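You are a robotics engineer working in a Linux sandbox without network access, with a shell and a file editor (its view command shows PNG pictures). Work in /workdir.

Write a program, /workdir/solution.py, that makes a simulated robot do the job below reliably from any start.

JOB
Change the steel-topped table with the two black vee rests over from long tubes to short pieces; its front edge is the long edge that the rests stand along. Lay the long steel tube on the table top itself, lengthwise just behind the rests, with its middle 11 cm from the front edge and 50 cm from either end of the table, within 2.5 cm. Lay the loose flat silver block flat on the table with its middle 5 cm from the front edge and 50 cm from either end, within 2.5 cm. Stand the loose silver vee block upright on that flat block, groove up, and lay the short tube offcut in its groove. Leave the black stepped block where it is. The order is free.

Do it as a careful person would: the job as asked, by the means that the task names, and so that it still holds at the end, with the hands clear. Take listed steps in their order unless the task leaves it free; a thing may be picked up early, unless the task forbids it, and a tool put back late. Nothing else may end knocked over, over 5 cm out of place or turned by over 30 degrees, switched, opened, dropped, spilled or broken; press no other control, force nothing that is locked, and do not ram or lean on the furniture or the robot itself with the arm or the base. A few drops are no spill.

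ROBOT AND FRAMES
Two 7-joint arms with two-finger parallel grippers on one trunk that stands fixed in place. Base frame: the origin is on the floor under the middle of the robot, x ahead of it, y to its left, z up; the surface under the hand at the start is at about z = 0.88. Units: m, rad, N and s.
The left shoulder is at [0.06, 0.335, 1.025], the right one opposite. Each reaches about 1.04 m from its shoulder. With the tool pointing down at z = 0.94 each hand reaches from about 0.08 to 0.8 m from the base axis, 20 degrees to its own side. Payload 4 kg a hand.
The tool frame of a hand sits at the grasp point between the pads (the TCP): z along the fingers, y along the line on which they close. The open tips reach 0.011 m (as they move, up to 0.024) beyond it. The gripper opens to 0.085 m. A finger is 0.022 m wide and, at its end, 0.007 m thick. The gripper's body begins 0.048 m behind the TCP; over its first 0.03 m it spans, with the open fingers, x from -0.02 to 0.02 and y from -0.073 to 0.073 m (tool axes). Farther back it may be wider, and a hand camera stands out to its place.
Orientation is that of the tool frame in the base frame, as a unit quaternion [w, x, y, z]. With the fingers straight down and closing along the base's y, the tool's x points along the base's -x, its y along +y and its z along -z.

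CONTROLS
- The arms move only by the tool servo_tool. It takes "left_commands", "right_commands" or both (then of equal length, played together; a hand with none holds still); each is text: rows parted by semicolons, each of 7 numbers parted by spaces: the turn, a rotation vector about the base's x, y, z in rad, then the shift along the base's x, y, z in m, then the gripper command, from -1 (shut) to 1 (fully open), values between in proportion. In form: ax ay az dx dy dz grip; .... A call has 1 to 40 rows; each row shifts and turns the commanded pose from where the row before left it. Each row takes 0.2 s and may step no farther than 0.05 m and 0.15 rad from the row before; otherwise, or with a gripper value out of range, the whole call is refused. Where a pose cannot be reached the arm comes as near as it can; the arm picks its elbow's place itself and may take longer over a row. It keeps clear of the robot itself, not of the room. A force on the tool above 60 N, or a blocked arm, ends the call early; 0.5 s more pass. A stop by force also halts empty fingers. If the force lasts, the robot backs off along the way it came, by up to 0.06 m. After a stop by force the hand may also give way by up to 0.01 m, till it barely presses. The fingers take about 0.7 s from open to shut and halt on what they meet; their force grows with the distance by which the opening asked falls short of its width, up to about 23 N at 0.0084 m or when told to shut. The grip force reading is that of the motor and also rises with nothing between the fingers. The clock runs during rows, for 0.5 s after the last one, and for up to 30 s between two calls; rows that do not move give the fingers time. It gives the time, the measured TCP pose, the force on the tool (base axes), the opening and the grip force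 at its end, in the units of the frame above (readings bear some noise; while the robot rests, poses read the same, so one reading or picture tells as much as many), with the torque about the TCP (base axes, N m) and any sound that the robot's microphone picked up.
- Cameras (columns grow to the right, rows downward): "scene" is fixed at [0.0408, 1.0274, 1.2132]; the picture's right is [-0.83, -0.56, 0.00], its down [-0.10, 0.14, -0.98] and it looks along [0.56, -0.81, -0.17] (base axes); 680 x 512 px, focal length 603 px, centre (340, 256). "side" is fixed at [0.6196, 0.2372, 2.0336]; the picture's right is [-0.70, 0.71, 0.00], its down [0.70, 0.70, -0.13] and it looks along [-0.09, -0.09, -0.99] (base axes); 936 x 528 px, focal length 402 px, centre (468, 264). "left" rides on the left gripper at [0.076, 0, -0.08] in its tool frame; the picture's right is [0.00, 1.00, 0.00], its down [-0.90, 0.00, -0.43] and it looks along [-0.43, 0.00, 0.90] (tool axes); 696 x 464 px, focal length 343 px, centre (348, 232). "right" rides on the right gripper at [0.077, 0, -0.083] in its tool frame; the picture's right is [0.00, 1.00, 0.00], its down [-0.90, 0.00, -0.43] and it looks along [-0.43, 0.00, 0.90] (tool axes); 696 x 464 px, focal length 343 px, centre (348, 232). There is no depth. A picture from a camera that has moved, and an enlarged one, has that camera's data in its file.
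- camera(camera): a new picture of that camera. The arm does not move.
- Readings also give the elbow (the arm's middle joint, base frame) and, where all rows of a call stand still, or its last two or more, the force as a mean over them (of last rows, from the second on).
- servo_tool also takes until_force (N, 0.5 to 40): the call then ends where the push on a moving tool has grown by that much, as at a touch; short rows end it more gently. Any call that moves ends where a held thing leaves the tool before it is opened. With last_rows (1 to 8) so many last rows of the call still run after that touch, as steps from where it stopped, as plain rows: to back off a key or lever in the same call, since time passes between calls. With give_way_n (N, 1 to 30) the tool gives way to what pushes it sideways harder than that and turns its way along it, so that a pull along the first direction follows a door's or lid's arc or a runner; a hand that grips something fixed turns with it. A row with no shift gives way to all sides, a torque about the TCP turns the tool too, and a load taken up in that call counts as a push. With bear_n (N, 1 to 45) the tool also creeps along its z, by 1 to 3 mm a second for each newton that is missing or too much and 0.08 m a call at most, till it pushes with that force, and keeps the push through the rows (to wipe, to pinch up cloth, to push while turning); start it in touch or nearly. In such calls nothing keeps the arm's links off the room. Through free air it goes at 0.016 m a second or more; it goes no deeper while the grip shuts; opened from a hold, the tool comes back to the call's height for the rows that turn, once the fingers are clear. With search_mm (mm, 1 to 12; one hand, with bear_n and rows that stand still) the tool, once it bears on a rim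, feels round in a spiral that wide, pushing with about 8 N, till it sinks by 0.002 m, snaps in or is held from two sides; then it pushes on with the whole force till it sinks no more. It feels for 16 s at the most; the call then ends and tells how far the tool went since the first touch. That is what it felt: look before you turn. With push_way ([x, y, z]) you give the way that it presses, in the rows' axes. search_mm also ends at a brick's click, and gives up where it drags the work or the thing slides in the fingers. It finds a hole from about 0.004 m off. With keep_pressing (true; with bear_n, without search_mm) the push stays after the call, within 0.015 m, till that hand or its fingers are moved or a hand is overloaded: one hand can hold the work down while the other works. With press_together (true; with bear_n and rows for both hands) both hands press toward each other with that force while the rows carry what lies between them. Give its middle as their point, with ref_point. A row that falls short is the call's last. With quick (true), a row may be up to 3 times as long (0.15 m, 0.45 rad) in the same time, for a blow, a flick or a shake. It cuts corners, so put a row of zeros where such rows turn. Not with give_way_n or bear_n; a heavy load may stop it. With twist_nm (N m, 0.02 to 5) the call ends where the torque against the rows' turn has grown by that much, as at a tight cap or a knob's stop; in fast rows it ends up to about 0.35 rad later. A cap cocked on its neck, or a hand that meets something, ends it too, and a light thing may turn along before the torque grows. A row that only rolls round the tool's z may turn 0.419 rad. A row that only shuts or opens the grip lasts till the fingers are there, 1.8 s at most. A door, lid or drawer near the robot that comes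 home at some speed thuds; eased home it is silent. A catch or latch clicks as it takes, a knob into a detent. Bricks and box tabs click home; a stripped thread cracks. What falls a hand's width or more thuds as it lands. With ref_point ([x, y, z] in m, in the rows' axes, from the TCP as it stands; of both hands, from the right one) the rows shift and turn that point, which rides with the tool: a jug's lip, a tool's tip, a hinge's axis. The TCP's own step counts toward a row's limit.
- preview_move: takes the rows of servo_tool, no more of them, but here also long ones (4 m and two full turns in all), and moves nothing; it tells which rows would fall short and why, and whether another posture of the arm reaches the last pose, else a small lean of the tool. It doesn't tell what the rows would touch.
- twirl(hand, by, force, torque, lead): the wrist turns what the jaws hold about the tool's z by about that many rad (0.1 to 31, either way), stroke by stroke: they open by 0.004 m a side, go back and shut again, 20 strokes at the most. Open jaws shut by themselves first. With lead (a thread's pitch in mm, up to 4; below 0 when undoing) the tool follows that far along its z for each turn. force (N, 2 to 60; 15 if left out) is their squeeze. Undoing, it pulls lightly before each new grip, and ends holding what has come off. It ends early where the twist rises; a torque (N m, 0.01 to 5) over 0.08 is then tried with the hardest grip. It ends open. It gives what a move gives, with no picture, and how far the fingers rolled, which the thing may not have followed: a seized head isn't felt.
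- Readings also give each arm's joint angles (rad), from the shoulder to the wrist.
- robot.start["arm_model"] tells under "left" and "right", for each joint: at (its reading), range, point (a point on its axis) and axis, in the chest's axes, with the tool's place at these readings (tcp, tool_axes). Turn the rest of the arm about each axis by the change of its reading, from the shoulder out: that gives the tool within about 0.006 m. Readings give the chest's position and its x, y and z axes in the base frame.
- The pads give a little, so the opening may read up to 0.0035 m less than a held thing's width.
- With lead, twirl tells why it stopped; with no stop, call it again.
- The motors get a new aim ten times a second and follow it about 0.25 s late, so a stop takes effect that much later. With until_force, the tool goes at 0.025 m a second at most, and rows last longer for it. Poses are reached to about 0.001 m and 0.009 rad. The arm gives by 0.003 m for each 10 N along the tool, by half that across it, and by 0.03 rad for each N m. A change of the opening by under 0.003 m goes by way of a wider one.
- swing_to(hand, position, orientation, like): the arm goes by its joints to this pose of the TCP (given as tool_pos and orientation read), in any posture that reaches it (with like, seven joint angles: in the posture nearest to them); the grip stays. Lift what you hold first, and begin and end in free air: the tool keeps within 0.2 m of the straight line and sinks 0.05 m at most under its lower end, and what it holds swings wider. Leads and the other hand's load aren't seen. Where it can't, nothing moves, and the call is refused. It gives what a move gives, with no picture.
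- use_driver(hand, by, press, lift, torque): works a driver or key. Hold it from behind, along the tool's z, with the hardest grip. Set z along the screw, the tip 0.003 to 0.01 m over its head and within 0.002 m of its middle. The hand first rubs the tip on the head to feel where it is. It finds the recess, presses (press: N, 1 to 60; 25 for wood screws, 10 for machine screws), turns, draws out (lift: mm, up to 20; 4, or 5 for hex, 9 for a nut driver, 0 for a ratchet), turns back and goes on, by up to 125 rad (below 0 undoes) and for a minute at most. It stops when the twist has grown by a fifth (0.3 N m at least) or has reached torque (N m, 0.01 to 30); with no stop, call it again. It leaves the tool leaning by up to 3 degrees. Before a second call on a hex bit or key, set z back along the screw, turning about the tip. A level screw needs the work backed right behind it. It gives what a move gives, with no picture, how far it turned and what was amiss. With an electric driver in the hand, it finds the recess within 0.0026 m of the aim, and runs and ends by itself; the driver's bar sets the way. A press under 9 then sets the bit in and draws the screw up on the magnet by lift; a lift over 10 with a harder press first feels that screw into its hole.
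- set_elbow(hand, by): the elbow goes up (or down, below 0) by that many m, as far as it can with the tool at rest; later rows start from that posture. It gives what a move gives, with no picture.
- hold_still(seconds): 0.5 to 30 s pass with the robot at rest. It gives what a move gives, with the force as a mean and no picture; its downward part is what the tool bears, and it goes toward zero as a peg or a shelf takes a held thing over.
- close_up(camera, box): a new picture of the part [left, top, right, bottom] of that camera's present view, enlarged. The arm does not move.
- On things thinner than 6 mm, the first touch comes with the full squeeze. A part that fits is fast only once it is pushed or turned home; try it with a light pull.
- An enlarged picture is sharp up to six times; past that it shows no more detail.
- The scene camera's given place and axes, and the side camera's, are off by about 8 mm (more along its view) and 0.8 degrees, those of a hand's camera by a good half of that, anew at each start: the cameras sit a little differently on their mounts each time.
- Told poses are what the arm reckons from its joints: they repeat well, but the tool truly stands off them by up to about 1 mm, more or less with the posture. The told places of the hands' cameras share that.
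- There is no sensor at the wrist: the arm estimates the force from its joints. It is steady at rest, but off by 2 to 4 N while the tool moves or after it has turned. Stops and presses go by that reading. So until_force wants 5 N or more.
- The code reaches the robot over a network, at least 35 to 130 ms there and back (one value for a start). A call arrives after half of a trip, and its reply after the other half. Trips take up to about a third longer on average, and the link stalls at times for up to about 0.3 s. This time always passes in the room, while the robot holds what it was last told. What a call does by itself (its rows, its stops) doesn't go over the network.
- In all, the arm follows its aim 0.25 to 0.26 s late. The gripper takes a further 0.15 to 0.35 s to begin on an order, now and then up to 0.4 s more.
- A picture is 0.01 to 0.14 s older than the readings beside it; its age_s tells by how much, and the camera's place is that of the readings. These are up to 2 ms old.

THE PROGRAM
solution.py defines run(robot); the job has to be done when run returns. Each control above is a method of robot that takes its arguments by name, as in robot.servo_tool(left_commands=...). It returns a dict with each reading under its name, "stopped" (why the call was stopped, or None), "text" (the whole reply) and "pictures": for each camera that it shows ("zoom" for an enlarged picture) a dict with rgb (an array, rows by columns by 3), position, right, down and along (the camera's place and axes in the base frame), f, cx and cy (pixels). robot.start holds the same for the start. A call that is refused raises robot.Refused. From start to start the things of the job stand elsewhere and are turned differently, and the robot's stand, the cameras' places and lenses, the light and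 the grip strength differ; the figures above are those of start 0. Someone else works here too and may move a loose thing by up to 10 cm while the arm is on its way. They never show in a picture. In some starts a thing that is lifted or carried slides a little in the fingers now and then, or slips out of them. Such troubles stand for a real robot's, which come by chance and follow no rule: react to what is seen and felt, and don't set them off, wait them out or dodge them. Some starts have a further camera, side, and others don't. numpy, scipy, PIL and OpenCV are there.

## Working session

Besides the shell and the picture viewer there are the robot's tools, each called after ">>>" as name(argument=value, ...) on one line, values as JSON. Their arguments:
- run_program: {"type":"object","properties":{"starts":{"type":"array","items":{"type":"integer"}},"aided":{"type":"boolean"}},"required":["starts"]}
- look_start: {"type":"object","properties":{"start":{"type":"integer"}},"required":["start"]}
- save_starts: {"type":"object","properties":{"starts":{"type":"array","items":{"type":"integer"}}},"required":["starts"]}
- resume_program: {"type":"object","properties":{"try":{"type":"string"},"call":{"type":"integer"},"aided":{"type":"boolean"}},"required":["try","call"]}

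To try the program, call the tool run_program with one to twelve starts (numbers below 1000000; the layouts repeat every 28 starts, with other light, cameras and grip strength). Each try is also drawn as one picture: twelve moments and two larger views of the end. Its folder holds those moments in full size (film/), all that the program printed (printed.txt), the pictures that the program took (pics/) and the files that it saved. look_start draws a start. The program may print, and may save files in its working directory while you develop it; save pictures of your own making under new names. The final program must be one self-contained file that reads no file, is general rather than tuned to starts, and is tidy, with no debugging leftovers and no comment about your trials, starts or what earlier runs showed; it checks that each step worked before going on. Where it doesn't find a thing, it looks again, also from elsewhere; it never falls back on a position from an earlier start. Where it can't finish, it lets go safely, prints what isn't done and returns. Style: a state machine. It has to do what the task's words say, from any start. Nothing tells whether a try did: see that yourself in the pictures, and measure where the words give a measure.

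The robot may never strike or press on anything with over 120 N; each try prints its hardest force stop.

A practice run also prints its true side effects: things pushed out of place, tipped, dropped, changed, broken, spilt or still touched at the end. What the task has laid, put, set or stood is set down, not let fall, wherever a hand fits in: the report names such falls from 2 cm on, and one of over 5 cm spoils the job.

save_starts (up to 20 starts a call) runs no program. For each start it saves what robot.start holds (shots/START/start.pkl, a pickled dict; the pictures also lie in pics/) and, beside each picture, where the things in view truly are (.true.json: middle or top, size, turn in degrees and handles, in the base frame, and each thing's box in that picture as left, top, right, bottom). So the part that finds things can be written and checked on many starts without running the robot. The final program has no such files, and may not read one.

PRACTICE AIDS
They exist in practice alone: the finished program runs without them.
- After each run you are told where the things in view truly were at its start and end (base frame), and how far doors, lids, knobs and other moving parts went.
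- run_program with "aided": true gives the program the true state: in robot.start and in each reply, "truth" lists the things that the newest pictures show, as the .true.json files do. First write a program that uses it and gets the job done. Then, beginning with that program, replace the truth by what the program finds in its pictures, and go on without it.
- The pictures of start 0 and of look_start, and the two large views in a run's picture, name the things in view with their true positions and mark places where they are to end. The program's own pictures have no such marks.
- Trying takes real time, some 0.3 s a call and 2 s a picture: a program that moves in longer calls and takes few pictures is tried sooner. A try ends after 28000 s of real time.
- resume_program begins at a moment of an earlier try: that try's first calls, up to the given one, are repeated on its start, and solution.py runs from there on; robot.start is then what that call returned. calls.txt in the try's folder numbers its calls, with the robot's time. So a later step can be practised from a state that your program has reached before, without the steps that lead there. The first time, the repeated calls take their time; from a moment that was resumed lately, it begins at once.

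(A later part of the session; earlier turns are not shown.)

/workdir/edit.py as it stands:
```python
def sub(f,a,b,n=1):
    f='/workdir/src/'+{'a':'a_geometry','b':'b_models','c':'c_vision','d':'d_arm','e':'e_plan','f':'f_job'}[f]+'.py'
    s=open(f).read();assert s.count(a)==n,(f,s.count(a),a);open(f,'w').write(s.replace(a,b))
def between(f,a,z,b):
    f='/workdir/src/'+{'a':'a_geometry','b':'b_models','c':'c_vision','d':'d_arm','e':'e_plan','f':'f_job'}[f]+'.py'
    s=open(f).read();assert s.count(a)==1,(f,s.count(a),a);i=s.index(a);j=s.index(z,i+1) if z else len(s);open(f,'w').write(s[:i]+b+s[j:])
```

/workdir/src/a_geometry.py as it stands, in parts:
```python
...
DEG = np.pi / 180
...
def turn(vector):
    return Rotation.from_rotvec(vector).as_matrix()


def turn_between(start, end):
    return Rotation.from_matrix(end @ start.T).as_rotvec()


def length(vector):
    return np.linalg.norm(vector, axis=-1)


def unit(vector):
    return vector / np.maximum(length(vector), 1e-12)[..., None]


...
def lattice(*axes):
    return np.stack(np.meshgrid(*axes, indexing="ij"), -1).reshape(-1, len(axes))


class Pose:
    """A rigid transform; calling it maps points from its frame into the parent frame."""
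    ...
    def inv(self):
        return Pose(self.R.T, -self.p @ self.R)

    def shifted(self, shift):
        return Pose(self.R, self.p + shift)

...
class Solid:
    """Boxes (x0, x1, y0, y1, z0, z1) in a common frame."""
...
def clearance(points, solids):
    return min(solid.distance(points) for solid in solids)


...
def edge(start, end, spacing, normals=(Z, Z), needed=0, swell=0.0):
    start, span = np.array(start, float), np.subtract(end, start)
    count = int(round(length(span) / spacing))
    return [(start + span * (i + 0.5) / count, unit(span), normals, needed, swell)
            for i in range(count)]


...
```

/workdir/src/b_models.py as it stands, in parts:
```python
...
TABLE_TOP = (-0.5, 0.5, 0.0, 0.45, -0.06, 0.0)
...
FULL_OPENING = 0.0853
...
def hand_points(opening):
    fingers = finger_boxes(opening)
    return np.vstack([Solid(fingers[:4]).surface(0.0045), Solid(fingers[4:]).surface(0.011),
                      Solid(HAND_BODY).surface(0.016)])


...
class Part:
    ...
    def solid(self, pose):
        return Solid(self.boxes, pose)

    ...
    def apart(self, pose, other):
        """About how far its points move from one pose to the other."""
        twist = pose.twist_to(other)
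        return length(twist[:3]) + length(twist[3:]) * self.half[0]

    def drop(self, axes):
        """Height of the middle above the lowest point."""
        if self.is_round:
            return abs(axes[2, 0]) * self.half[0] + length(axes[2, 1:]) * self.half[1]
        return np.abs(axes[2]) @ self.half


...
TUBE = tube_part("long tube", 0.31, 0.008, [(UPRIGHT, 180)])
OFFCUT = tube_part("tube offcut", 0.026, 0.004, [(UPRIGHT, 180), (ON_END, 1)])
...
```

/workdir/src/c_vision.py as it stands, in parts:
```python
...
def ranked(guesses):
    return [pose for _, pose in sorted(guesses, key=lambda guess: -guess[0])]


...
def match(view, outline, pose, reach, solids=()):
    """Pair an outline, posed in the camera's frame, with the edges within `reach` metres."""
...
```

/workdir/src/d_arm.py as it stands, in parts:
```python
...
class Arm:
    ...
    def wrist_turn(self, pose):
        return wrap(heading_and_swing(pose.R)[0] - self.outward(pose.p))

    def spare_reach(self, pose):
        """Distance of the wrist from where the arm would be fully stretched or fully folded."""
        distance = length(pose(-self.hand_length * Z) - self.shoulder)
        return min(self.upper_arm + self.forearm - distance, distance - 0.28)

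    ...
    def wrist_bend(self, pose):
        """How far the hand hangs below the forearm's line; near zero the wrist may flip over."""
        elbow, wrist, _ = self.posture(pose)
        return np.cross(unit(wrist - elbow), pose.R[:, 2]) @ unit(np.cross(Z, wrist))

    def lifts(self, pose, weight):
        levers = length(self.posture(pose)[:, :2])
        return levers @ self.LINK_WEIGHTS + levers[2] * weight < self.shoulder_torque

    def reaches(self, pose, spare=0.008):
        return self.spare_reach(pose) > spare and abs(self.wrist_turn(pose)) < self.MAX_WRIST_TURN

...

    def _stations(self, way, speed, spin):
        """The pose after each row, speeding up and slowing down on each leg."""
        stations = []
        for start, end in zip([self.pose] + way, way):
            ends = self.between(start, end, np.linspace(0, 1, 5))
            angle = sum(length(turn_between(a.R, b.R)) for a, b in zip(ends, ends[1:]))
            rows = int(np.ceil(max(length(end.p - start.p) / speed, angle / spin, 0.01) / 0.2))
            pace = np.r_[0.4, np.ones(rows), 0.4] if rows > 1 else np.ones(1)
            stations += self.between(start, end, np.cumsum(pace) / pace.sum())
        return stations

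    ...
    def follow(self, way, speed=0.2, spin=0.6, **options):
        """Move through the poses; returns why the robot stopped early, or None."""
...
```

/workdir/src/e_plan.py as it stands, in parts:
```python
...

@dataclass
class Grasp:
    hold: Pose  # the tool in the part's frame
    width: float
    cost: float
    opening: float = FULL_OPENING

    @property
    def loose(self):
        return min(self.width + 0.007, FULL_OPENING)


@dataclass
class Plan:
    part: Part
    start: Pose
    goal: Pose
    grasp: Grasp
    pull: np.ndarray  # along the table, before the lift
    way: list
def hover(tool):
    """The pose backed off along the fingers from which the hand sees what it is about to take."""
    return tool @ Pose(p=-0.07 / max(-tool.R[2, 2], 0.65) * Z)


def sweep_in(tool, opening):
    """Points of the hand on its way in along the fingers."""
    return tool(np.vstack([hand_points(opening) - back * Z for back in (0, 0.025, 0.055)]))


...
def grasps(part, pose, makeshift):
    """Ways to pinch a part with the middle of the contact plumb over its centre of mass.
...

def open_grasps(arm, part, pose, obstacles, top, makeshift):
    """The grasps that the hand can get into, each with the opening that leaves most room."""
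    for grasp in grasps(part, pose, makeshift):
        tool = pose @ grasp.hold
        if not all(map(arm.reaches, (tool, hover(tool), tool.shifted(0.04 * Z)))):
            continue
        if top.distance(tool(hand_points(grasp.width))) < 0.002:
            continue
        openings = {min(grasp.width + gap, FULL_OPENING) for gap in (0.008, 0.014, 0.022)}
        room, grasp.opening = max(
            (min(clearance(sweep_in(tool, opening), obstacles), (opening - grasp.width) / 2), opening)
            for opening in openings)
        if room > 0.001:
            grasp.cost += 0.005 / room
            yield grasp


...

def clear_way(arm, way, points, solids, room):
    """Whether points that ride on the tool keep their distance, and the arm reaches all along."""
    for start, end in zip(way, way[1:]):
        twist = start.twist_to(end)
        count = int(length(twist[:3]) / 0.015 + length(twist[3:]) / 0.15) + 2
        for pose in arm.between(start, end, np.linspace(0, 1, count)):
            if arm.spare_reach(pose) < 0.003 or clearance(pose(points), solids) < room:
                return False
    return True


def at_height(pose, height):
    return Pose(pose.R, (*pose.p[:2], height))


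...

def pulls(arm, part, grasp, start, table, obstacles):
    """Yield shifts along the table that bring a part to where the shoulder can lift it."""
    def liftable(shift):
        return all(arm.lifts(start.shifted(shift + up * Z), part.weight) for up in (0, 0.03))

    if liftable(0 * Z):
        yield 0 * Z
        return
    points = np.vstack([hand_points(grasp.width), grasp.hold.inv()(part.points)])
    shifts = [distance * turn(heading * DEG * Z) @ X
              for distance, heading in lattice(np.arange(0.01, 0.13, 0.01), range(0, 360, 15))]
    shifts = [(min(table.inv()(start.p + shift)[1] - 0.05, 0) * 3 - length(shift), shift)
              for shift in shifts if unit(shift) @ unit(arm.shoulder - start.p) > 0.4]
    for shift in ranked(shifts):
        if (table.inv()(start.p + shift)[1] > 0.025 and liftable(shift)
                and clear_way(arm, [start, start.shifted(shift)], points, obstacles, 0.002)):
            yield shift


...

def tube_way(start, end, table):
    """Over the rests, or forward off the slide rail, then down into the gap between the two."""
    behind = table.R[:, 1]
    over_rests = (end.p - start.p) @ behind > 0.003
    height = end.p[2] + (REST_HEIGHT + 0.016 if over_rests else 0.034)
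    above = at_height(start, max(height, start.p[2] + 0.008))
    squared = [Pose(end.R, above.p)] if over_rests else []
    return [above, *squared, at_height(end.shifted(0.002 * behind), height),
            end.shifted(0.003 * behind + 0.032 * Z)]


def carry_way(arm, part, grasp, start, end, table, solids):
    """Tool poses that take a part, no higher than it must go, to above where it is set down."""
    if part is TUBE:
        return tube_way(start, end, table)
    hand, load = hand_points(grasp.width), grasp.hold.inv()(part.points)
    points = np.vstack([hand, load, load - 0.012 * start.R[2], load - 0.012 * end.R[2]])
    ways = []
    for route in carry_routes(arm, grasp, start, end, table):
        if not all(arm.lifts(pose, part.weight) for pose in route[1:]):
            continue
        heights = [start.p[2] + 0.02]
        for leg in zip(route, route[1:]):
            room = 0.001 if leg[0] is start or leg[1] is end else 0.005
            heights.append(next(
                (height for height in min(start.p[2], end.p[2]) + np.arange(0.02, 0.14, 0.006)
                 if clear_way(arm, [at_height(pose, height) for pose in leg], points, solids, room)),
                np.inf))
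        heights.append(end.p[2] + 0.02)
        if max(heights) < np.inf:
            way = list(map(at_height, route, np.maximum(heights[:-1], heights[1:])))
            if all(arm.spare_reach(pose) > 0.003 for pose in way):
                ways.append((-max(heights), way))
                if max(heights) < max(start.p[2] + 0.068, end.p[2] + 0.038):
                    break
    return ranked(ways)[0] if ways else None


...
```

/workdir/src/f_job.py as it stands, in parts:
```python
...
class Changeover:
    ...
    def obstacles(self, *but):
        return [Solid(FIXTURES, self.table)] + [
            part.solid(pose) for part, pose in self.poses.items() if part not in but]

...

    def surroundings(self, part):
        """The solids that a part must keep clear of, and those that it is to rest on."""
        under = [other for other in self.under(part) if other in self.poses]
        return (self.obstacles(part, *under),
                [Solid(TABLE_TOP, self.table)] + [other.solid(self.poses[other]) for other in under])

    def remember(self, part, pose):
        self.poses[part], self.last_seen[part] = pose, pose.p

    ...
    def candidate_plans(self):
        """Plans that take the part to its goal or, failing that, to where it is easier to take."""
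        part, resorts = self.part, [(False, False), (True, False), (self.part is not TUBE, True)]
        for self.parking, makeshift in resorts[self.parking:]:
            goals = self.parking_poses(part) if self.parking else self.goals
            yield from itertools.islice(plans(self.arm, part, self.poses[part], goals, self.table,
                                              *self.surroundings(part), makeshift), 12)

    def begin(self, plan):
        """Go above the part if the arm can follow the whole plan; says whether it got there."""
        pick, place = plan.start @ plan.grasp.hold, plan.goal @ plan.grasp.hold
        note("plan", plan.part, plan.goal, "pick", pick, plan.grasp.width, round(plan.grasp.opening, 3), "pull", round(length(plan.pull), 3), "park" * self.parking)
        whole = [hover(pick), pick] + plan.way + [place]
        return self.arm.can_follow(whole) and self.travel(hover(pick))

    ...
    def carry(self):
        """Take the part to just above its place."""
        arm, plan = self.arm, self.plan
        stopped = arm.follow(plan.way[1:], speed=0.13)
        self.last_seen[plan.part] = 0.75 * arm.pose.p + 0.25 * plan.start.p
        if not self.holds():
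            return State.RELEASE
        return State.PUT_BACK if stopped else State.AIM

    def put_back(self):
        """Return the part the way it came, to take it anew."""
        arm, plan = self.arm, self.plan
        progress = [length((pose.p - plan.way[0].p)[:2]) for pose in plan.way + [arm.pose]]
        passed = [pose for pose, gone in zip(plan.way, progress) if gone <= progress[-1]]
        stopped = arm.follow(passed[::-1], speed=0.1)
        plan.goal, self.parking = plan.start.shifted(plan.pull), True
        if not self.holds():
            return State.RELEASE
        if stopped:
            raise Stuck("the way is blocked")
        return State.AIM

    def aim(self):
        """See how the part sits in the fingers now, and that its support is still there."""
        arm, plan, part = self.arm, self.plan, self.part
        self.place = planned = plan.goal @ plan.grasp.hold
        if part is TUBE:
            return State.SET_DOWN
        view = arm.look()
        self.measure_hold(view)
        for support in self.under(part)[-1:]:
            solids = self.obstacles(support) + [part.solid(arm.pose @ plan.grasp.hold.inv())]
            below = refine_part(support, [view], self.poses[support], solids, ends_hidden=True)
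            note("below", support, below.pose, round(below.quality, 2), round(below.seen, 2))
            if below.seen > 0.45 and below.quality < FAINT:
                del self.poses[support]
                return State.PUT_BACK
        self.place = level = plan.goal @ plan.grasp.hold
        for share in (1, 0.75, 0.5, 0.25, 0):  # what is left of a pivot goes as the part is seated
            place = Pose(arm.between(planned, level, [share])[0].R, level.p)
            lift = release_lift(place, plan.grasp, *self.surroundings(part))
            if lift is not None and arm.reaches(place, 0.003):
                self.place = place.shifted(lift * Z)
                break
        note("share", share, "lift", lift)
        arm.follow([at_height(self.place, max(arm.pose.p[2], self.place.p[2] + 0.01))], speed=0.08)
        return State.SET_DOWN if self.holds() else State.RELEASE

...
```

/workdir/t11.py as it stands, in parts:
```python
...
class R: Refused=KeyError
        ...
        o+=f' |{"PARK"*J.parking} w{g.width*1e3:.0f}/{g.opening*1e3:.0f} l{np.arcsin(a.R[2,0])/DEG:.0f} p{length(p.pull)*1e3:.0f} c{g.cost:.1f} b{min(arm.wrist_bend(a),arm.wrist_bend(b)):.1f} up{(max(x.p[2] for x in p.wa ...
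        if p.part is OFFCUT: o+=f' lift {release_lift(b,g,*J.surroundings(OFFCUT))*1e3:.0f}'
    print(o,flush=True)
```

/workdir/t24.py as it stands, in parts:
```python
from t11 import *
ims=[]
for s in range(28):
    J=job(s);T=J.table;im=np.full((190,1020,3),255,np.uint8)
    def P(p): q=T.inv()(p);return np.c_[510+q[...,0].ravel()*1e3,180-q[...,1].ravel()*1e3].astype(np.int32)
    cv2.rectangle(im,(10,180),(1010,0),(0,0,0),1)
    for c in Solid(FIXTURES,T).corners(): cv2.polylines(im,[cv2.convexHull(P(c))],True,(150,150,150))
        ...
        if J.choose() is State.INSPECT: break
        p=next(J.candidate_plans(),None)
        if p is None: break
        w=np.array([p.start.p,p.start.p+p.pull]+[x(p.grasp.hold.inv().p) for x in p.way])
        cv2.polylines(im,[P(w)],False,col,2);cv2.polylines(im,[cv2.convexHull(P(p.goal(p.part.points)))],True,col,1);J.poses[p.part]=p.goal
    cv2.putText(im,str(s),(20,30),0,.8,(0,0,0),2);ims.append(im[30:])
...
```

View /tmp/v.png

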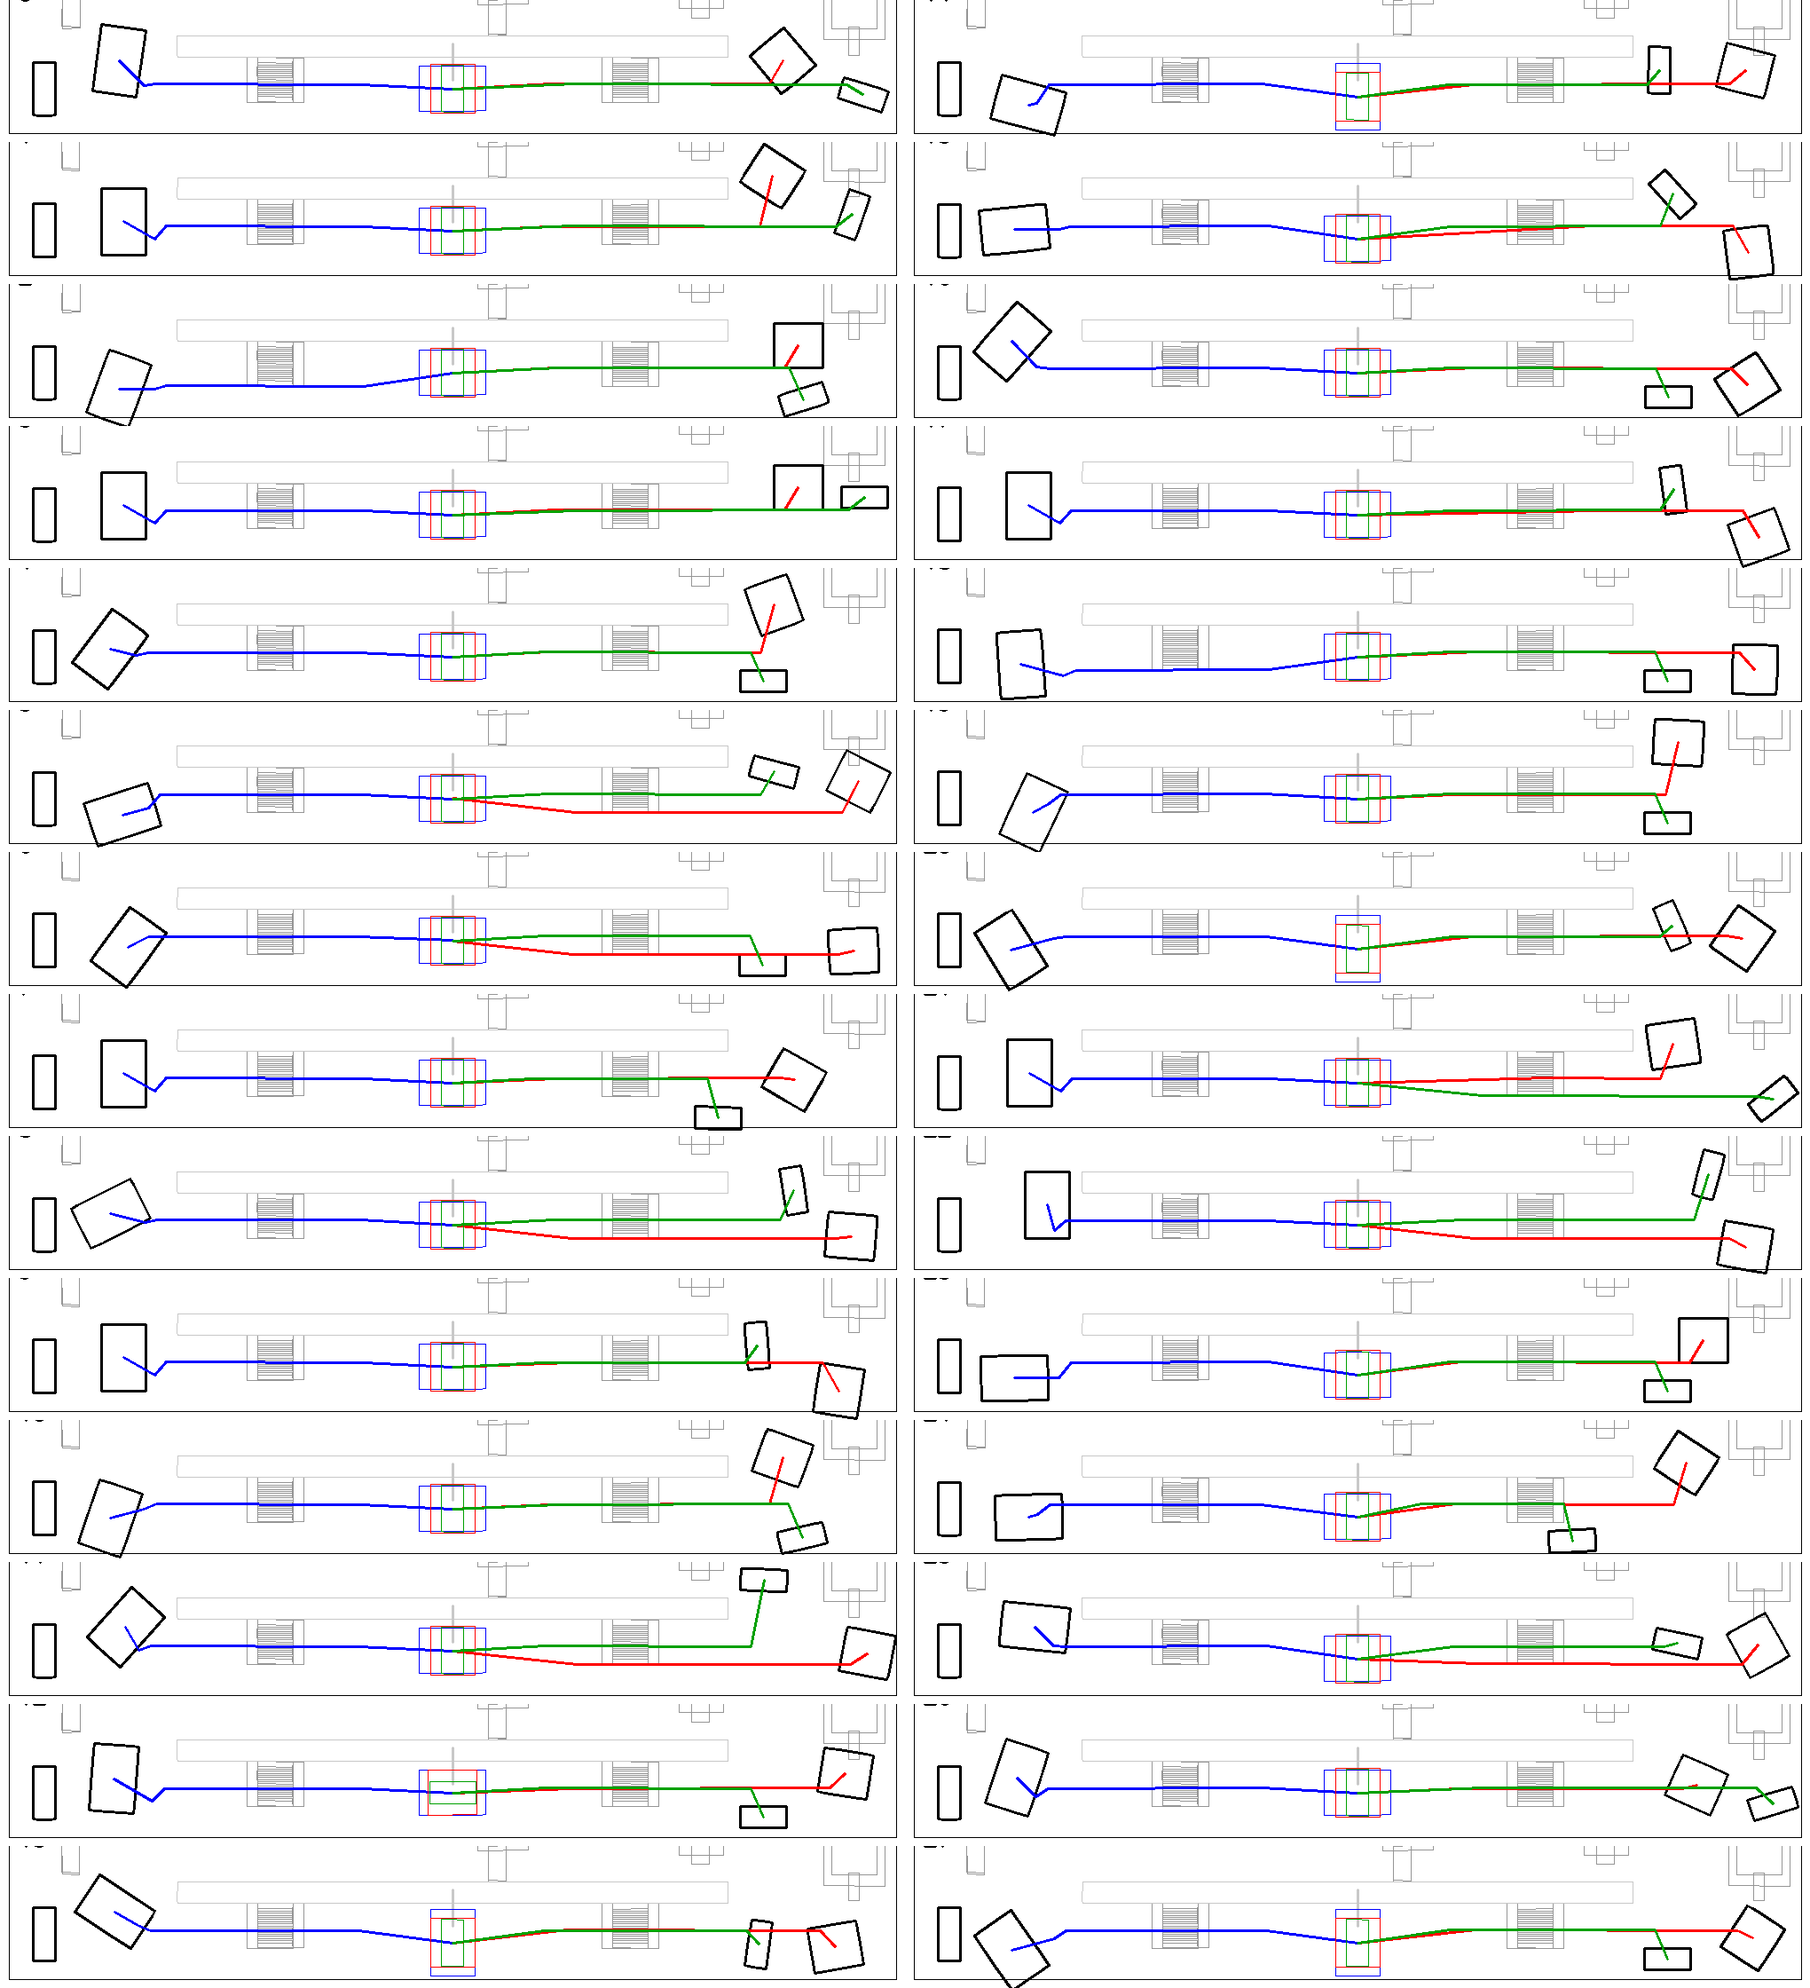

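```bash
cd /workdir && ls runs | cut -c1-3 | uniq -c | tr '\n' ' '; python - <<'E'
import glob,re,numpy as np
for d in sorted(glob.glob('runs/0*/log.txt')):
    st=None;o=[]
    for l in open(d):
        if l.startswith('STATE'): st=l.split()[1]
        m=re.match(r'in hand (\w+ \w+) \[(.*?)\] yaw (\S+) tilt (\S+) (\S+) \[(.*?)\]',l)
        if m:
            s=np.array(m[6].split(),float)
            if np.linalg.norm(s[:3])>0.0045 or abs(s[4])>.12: o.append(f'{st}:{m[1][:4]} {np.linalg.norm(s[:3])*1e3:.0f}mm {s[4]*57:.0f}d')
    if o: print(d[5:-8],*o)
E
```

```text
      1 003       1 004       2 005       8 006       1 007      12 008       1 009       1 010       1 011      12 012       8 013 008_start11 SET_DOWN:flat 12mm 5d SET_DOWN:vee  10mm -3d
008_start2 SET_DOWN:tube 20mm -0d
008_start3 SET_DOWN:flat 15mm 2d SET_DOWN:vee  6mm 4d SET_DOWN:tube 19mm 0d
008_start4 SET_DOWN:flat 12mm 3d
008_start6 SET_DOWN:vee  6mm -1d
008_start9 SET_DOWN:flat 5mm 0d SET_DOWN:vee  5mm 1d
012_start12 AIM:tube 28mm 0d
012_start13 AIM:tube 16mm -0d
012_start14 AIM:vee  8mm 3d AIM:tube 29mm 0d
012_start15 AIM:flat 6mm 0d AIM:vee  7mm 7d AIM:tube 23mm 0d
012_start17 AIM:flat 6mm 1d AIM:tube 26mm -0d
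012_start19 AIM:vee  8mm 32d AIM:tube 26mm 0d
012_start20 AIM:tube 21mm 0d
012_start21 AIM:flat 5mm 0d AIM:tube 18mm -0d
012_start23 AIM:tube 15mm -0d
013_start25 LIFT:flat 24mm -0d AIM:vee  8mm -1d
013_start26 AIM:flat 9mm -0d
013_start27 AIM:flat 7mm -0d
```

```bash
cd /workdir && export OMP_NUM_THREADS=1 && rm -rf src_v2 && cp -r src src_v2 && python - <<'E'
from edit import *
sub('e','''@dataclass
class Grasp:''','''@dataclass
class Surroundings:
    """What there is around a part that is to be moved."""
    table: Pose
    obstacles: list  # all that it must keep clear of
    supports: list  # the table top, then the parts that it is to rest on
    loose: list  # the obstacles that it would knock away if it fell on them

    @property
    def solids(self):
        return self.obstacles + self.supports

    def depth(self, point):
        """Distance behind the table's front edge."""
        return (point - self.table.p) @ self.table.R[:, 1]


@dataclass
class Grasp:''')
between('e','def open_grasps(','def clear_way(','''def open_grasps(arm, part, pose, around, makeshift):
    """The grasps that the hand can get into, each with the opening that leaves most room."""
    top, *obstacles = around.supports + around.obstacles
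    for grasp in grasps(part, pose, makeshift):
        tool = pose @ grasp.hold
        if not all(map(arm.reaches, (tool, hover(tool), tool.shifted(0.04 * Z)))):
            continue
        if top.distance(tool(hand_points(grasp.width))) < 0.002:
            continue
        openings = {min(grasp.width + gap, FULL_OPENING) for gap in (0.008, 0.014, 0.022)}
        room, grasp.opening = max(
            (min(clearance(sweep_in(tool, wide), obstacles), (wide - grasp.width) / 2), wide)
            for wide in openings)
        if room > 0.001:
            grasp.cost += 0.005 / room
            yield grasp


def release_lift(tool, grasp, around):
    """How far above its seat the part must be let go for the fingers to fit, or None."""
    closed = tool(hand_points(grasp.width))
    for lift in np.arange(0, 0.0131, 0.001):
        opened = sweep_in(tool.shifted(lift * Z), grasp.loose)
        if clearance(np.vstack([closed + lift * Z, opened]), around.supports) > 0.0012:
            return lift if clearance(opened, around.obstacles) > 0.002 else None
    return None


''')
between('e','def pulls(','def tube_way(','''def pulls(arm, part, grasp, start, around):
    """Yield shifts along the table that bring a part to where the shoulder can lift it."""
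    def liftable(shift):
        return all(arm.lifts(start.shifted(shift + up * Z), part.weight) for up in (0, 0.03))

    if liftable(0 * Z):
        yield 0 * Z
        return
    points = np.vstack([hand_points(grasp.width), grasp.hold.inv()(part.points)])
    shifts = [distance * turn(heading * DEG * Z) @ X
              for distance, heading in lattice(np.arange(0.01, 0.13, 0.01), range(0, 360, 15))]
    shifts = [(min(around.depth(start.p + shift) - 0.05, 0) * 3 - length(shift), shift)
              for shift in shifts if unit(shift) @ unit(arm.shoulder - start.p) > 0.4]
    for shift in ranked(shifts):
        if (around.depth(start.p + shift) > 0.025 and liftable(shift)
                and clear_way(arm, [start, start.shifted(shift)], points, around.obstacles, 0.002)):
            yield shift


''')
between('e','def carry_way(',None,'''def fall_risk(part, pose, around):
    """The harm to expect if a part fell from here: off the edge, behind the tube, onto things."""
    height = pose.p[2] - part.drop(pose.R) - around.table.p[2]
    depth, landed = around.depth(pose.p), pose(part.points) - height * Z
    gap = min((solid.distance(landed, 0.012) for solid in around.loose), default=0.012)
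    return height + 2 * max(0.06 - depth, 0) + max(depth - 0.065, 0) + 6 * (0.012 - gap)


def carry_ways(arm, part, grasp, start, end, around):
    """Yield ways, in short steps, that take a part with least risk to above its place."""
    held = grasp.hold.inv()
    load = held(part.points)
    points = np.vstack([hand_points(grasp.width), load]  # with room for it to slide down
                       + [load - 0.014 * pose.R[2] for pose in (start, end)])
    lanes = np.arange(0.024, max(around.depth(start(held.p)), 0.09), 0.012)

    def lowest(pose, floor=-np.inf):
        """The pose at the least height at which the hand and the part are free, or None."""
        at_end = min(length((pose.p - other.p)[:2]) for other in (start, end)) < 0.03
        floor = max(floor, around.table.p[2] - (load @ pose.R[2]).min())
        for height in floor + np.arange(0.02, 0.14, 0.006):
            pose = at_height(pose, height)
            if clearance(pose(points), around.solids) > (0.001 if at_end else 0.005):
                able = arm.lifts(pose, part.weight - 0.2) and arm.spare_reach(pose) > 0.004
                return pose if able else None
        return None

    def extended(ways, stations):
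        """The cheapest way to each of the stations, one step on from one of the ways."""
        for station, floor in stations:
            swerves = [abs(around.depth(station(held.p)) - around.depth(way[-1](held.p)))
                       for _, way in ways]
            pose = lowest(station, floor) if min(swerves, default=1) < 0.025 else None
            if pose:
                cost, way = min(((cost + 80 * swerve ** 2, way)
                                 for (cost, way), swerve in zip(ways, swerves) if swerve < 0.025),
                                key=lambda option: option[0])
                yield cost + fall_risk(part, pose @ held, around), way + [pose]

    first = lowest(start, start.p[2])
    for turning in ((0.05, 0.95), (0.4, 1), (0.15, 0.6)) if first else ():
        steps = max(length(end.p - start.p) / 0.022, arm.angle(start, end) / 0.115 / np.ptp(turning))
        shares = np.linspace(0, 1, int(steps) + 2)[1:-1]
        ways = [(0, [first])]
        for share, turned in zip(shares, arm.between(start, end, np.interp(shares, turning, (0, 1)))):
            pose = Pose(turned.R, start.p + share * (end.p - start.p))
            shifts = np.outer(lanes - around.depth(pose(held.p)), around.table.R[:, 1])
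            ways = list(extended(ways, [(pose.shifted(shift), -np.inf) for shift in shifts]))
        for _, way in extended(ways, [(end, end.p[2])]):
            index, needed = np.arange(len(way)), np.array([pose.p[2] for pose in way])
            ramps = needed - 0.015 * np.maximum(np.abs(index - index[:, None]) - 0.7, 0)
            way = list(map(at_height, way, ramps.max(1)))
            if clear_way(arm, way, points, around.solids, 0.0005):
                yield way


def plans(arm, part, start, goals, around, makeshift):
    """Yield distinct ways to bring a part to one of its (pose, cost) goals, the best first."""
    options, tried = [], []
    for grasp in open_grasps(arm, part, start, around, makeshift):
        pick = start @ grasp.hold
        pull = next(pulls(arm, part, grasp, pick, around), None)
        for goal, cost in goals if pull is not None else ():
            place = goal @ grasp.hold
            if place.R[2, 2] < -0.45 and arm.reaches(place) and arm.reaches(hover(place)):
                twist = arm.wrist_turn(place)
                cost += (grasp.cost + 12 * length(pull) + 1 + place.R[2, 2]
                         + 0.15 * abs(twist - arm.wrist_turn(pick)) + 0.05 * twist ** 2
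                         + sum(4 * max(0.35 - arm.wrist_bend(pose), 0) for pose in (pick, place)))
                options.append((-cost, (grasp, pull, goal)))
    for grasp, pull, goal in ranked(options)[:600]:
        pick, place = start @ grasp.hold, goal @ grasp.hold
        axes = np.r_[pick.R, place.R]
        if len(tried) == 20 or any(np.abs(axes - other).max() < 0.1 for other in tried):
            continue
        lift = release_lift(place, grasp, around)
        if lift is None or (lift > 0 and part is not OFFCUT):
            continue
        tried.append(axes)
        ends = pick.shifted(pull), place.shifted(lift * Z)
        way = (tube_way(*ends, around.table) if part is TUBE
               else next(carry_ways(arm, part, grasp, *ends, around), None))
        if way:
            yield Plan(part, start, goal, grasp, pull, way)
''')
sub('d','''    def _stations(self, way, speed, spin):''','''    def angle(self, start, end):
        poses = self.between(start, end, np.linspace(0, 1, 5))
        return sum(length(turn_between(a.R, b.R)) for a, b in zip(poses, poses[1:]))

    def _stations(self, way, speed, spin):''')
sub('d','''            ends = self.between(start, end, np.linspace(0, 1, 5))
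            angle = sum(length(turn_between(a.R, b.R)) for a, b in zip(ends, ends[1:]))
            rows = int(np.ceil(max(length(end.p - start.p) / speed, angle / spin, 0.01) / 0.2))
''','''            seconds = max(length(end.p - start.p) / speed, self.angle(start, end) / spin, 0.01)
            rows = int(np.ceil(seconds / 0.2))
''')
between('f','    def surroundings(','    def remember(','''    def surroundings(self, part):
        under = [other for other in self.under(part) if other in self.poses]
        supports = [Solid(TABLE_TOP, self.table)] + [p.solid(self.poses[p]) for p in under]
        return Surroundings(self.table, self.obstacles(part, *under), supports,
                            self.obstacles(part, TUBE, *under)[1:])

''')
sub('f','''            yield from itertools.islice(plans(self.arm, part, self.poses[part], goals, self.table,
                                              *self.surroundings(part), makeshift), 12)''','''            yield from plans(self.arm, part, self.poses[part], goals, self.surroundings(part),
                             makeshift)''')
sub('f','release_lift(place, plan.grasp, *self.surroundings(part))','release_lift(place, plan.grasp, self.surroundings(part))')
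sub('f','whole = [hover(pick), pick] + plan.way + [place]','whole = [hover(pick), pick] + plan.way[::len(plan.way) // 9 + 1] + [place]')
sub('f','stopped = arm.follow(plan.way[1:], speed=0.13)','stopped = arm.follow(plan.way[1:], speed=0.13 if plan.part is TUBE else 0.2)')
sub('f','''        progress = [length((pose.p - plan.way[0].p)[:2]) for pose in plan.way + [arm.pose]]
        passed = [pose for pose, gone in zip(plan.way, progress) if gone <= progress[-1]]
        stopped = arm.follow(passed[::-1], speed=0.1)
''','''        reached = np.argmin([plan.part.apart(pose, arm.pose) for pose in plan.way])
        stopped = arm.follow(plan.way[reached::-1]) if reached else None
''')
E
sed -i 's/\*J.surroundings/J.surroundings/' t11.py
python - <<'E'
s=open('/workdir/t24.py').read()
s=s.replace("p=next(J.candidate_plans(),None)","t=time.time();p=next(J.candidate_plans(),None);print(f'{s} {J.part.name[:6]} {len(p.way) if p else None} {time.time()-t:.1f}',end=' | ') if J.part is not TUBE else print()")
s=s.replace("cv2.polylines(im,[P(w)],False,col,2)","cv2.polylines(im,[P(w)],False,col,2);q=T.inv()(w);q[:,1]=q[:,2]-p.part.half[2]+.07;cv2.polylines(im,[P(T(q))],False,col,1)")
open('/workdir/t24.py','w').write(s)
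E
time python t24.py
```

```text
0 flat b 17 0.7 | 0 vee bl 19 1.6 | 0 tube o 23 0.8 | 
1 flat b 17 1.4 | 1 vee bl 33 4.4 | 1 tube o 22 0.6 | 
2 flat b 17 0.7 | 2 vee bl 24 2.5 | 2 tube o 20 1.0 | 
3 flat b 17 1.7 | 3 vee bl 19 1.5 | 3 tube o 23 0.6 | 
4 flat b 18 0.6 | 4 vee bl 29 12.4 | 4 tube o 18 1.0 | 
5 flat b 17 1.6 | 5 vee bl 22 4.0 | 5 tube o 18 0.9 | 
6 flat b 18 0.7 | 6 vee bl 22 1.7 | 6 tube o 18 1.1 | 
7 flat b 17 1.4 | 7 vee bl 22 1.9 | 7 tube o 17 1.1 | 
8 flat b 17 0.6 | 8 vee bl 22 4.6 | 8 tube o 19 0.9 | 
9 flat b 17 1.6 | 9 vee bl 21 1.7 | 9 tube o 17 0.9 | 
10 flat b 17 0.6 | 10 vee bl 20 1.8 | 10 tube o 20 1.0 | 
11 flat b 17 0.6 | 11 vee bl 23 1.8 | 11 tube o 18 1.0 | 
12 flat b 17 1.2 | 12 vee bl 22 1.4 | 12 tube o 18 1.0 | 
13 flat b 17 0.6 | 13 vee bl 21 1.6 | 13 tube o 17 1.1 | 
14 flat b 18 0.7 | 14 vee bl 21 1.4 | 14 tube o 17 0.9 | 
15 flat b 17 1.3 | 15 vee bl 22 1.5 | 15 tube o 25 1.0 | 
16 flat b 18 0.6 | 16 vee bl 21 1.7 | 16 tube o 18 1.1 | 
17 flat b 17 1.0 | 17 vee bl 22 1.7 | 17 tube o 18 1.0 | 
18 flat b 17 1.5 | 18 vee bl 22 1.5 | 18 tube o 18 1.1 | 
19 flat b 17 0.7 | 19 vee bl 18 1.9 | 19 tube o 18 1.1 | 
20 flat b 17 0.7 | 20 vee bl 21 1.5 | 20 tube o 18 1.0 | 
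21 flat b 17 1.8 | 21 vee bl 18 1.8 | 21 tube o 23 0.9 | 
22 flat b 17 2.7 | 22 vee bl 21 1.7 | 22 tube o 20 0.7 | 
23 flat b 17 0.9 | 23 vee bl 19 1.7 | 23 tube o 18 1.0 | 
24 flat b 18 1.2 | 24 vee bl 22 1.9 | 24 tube o 16 1.0 | 
25 flat b 17 1.3 | 25 vee bl 22 18.8 | 25 tube o 18 1.0 | 
26 flat b 18 0.6 | 26 vee bl 21 1.7 | 26 tube o 23 0.8 | 
27 flat b 17 0.6 | 27 vee bl 22 1.6 | 27 tube o 18 1.0 | 
real	2m37.214s
user	2m36.564s
sys	0m0.552s
```

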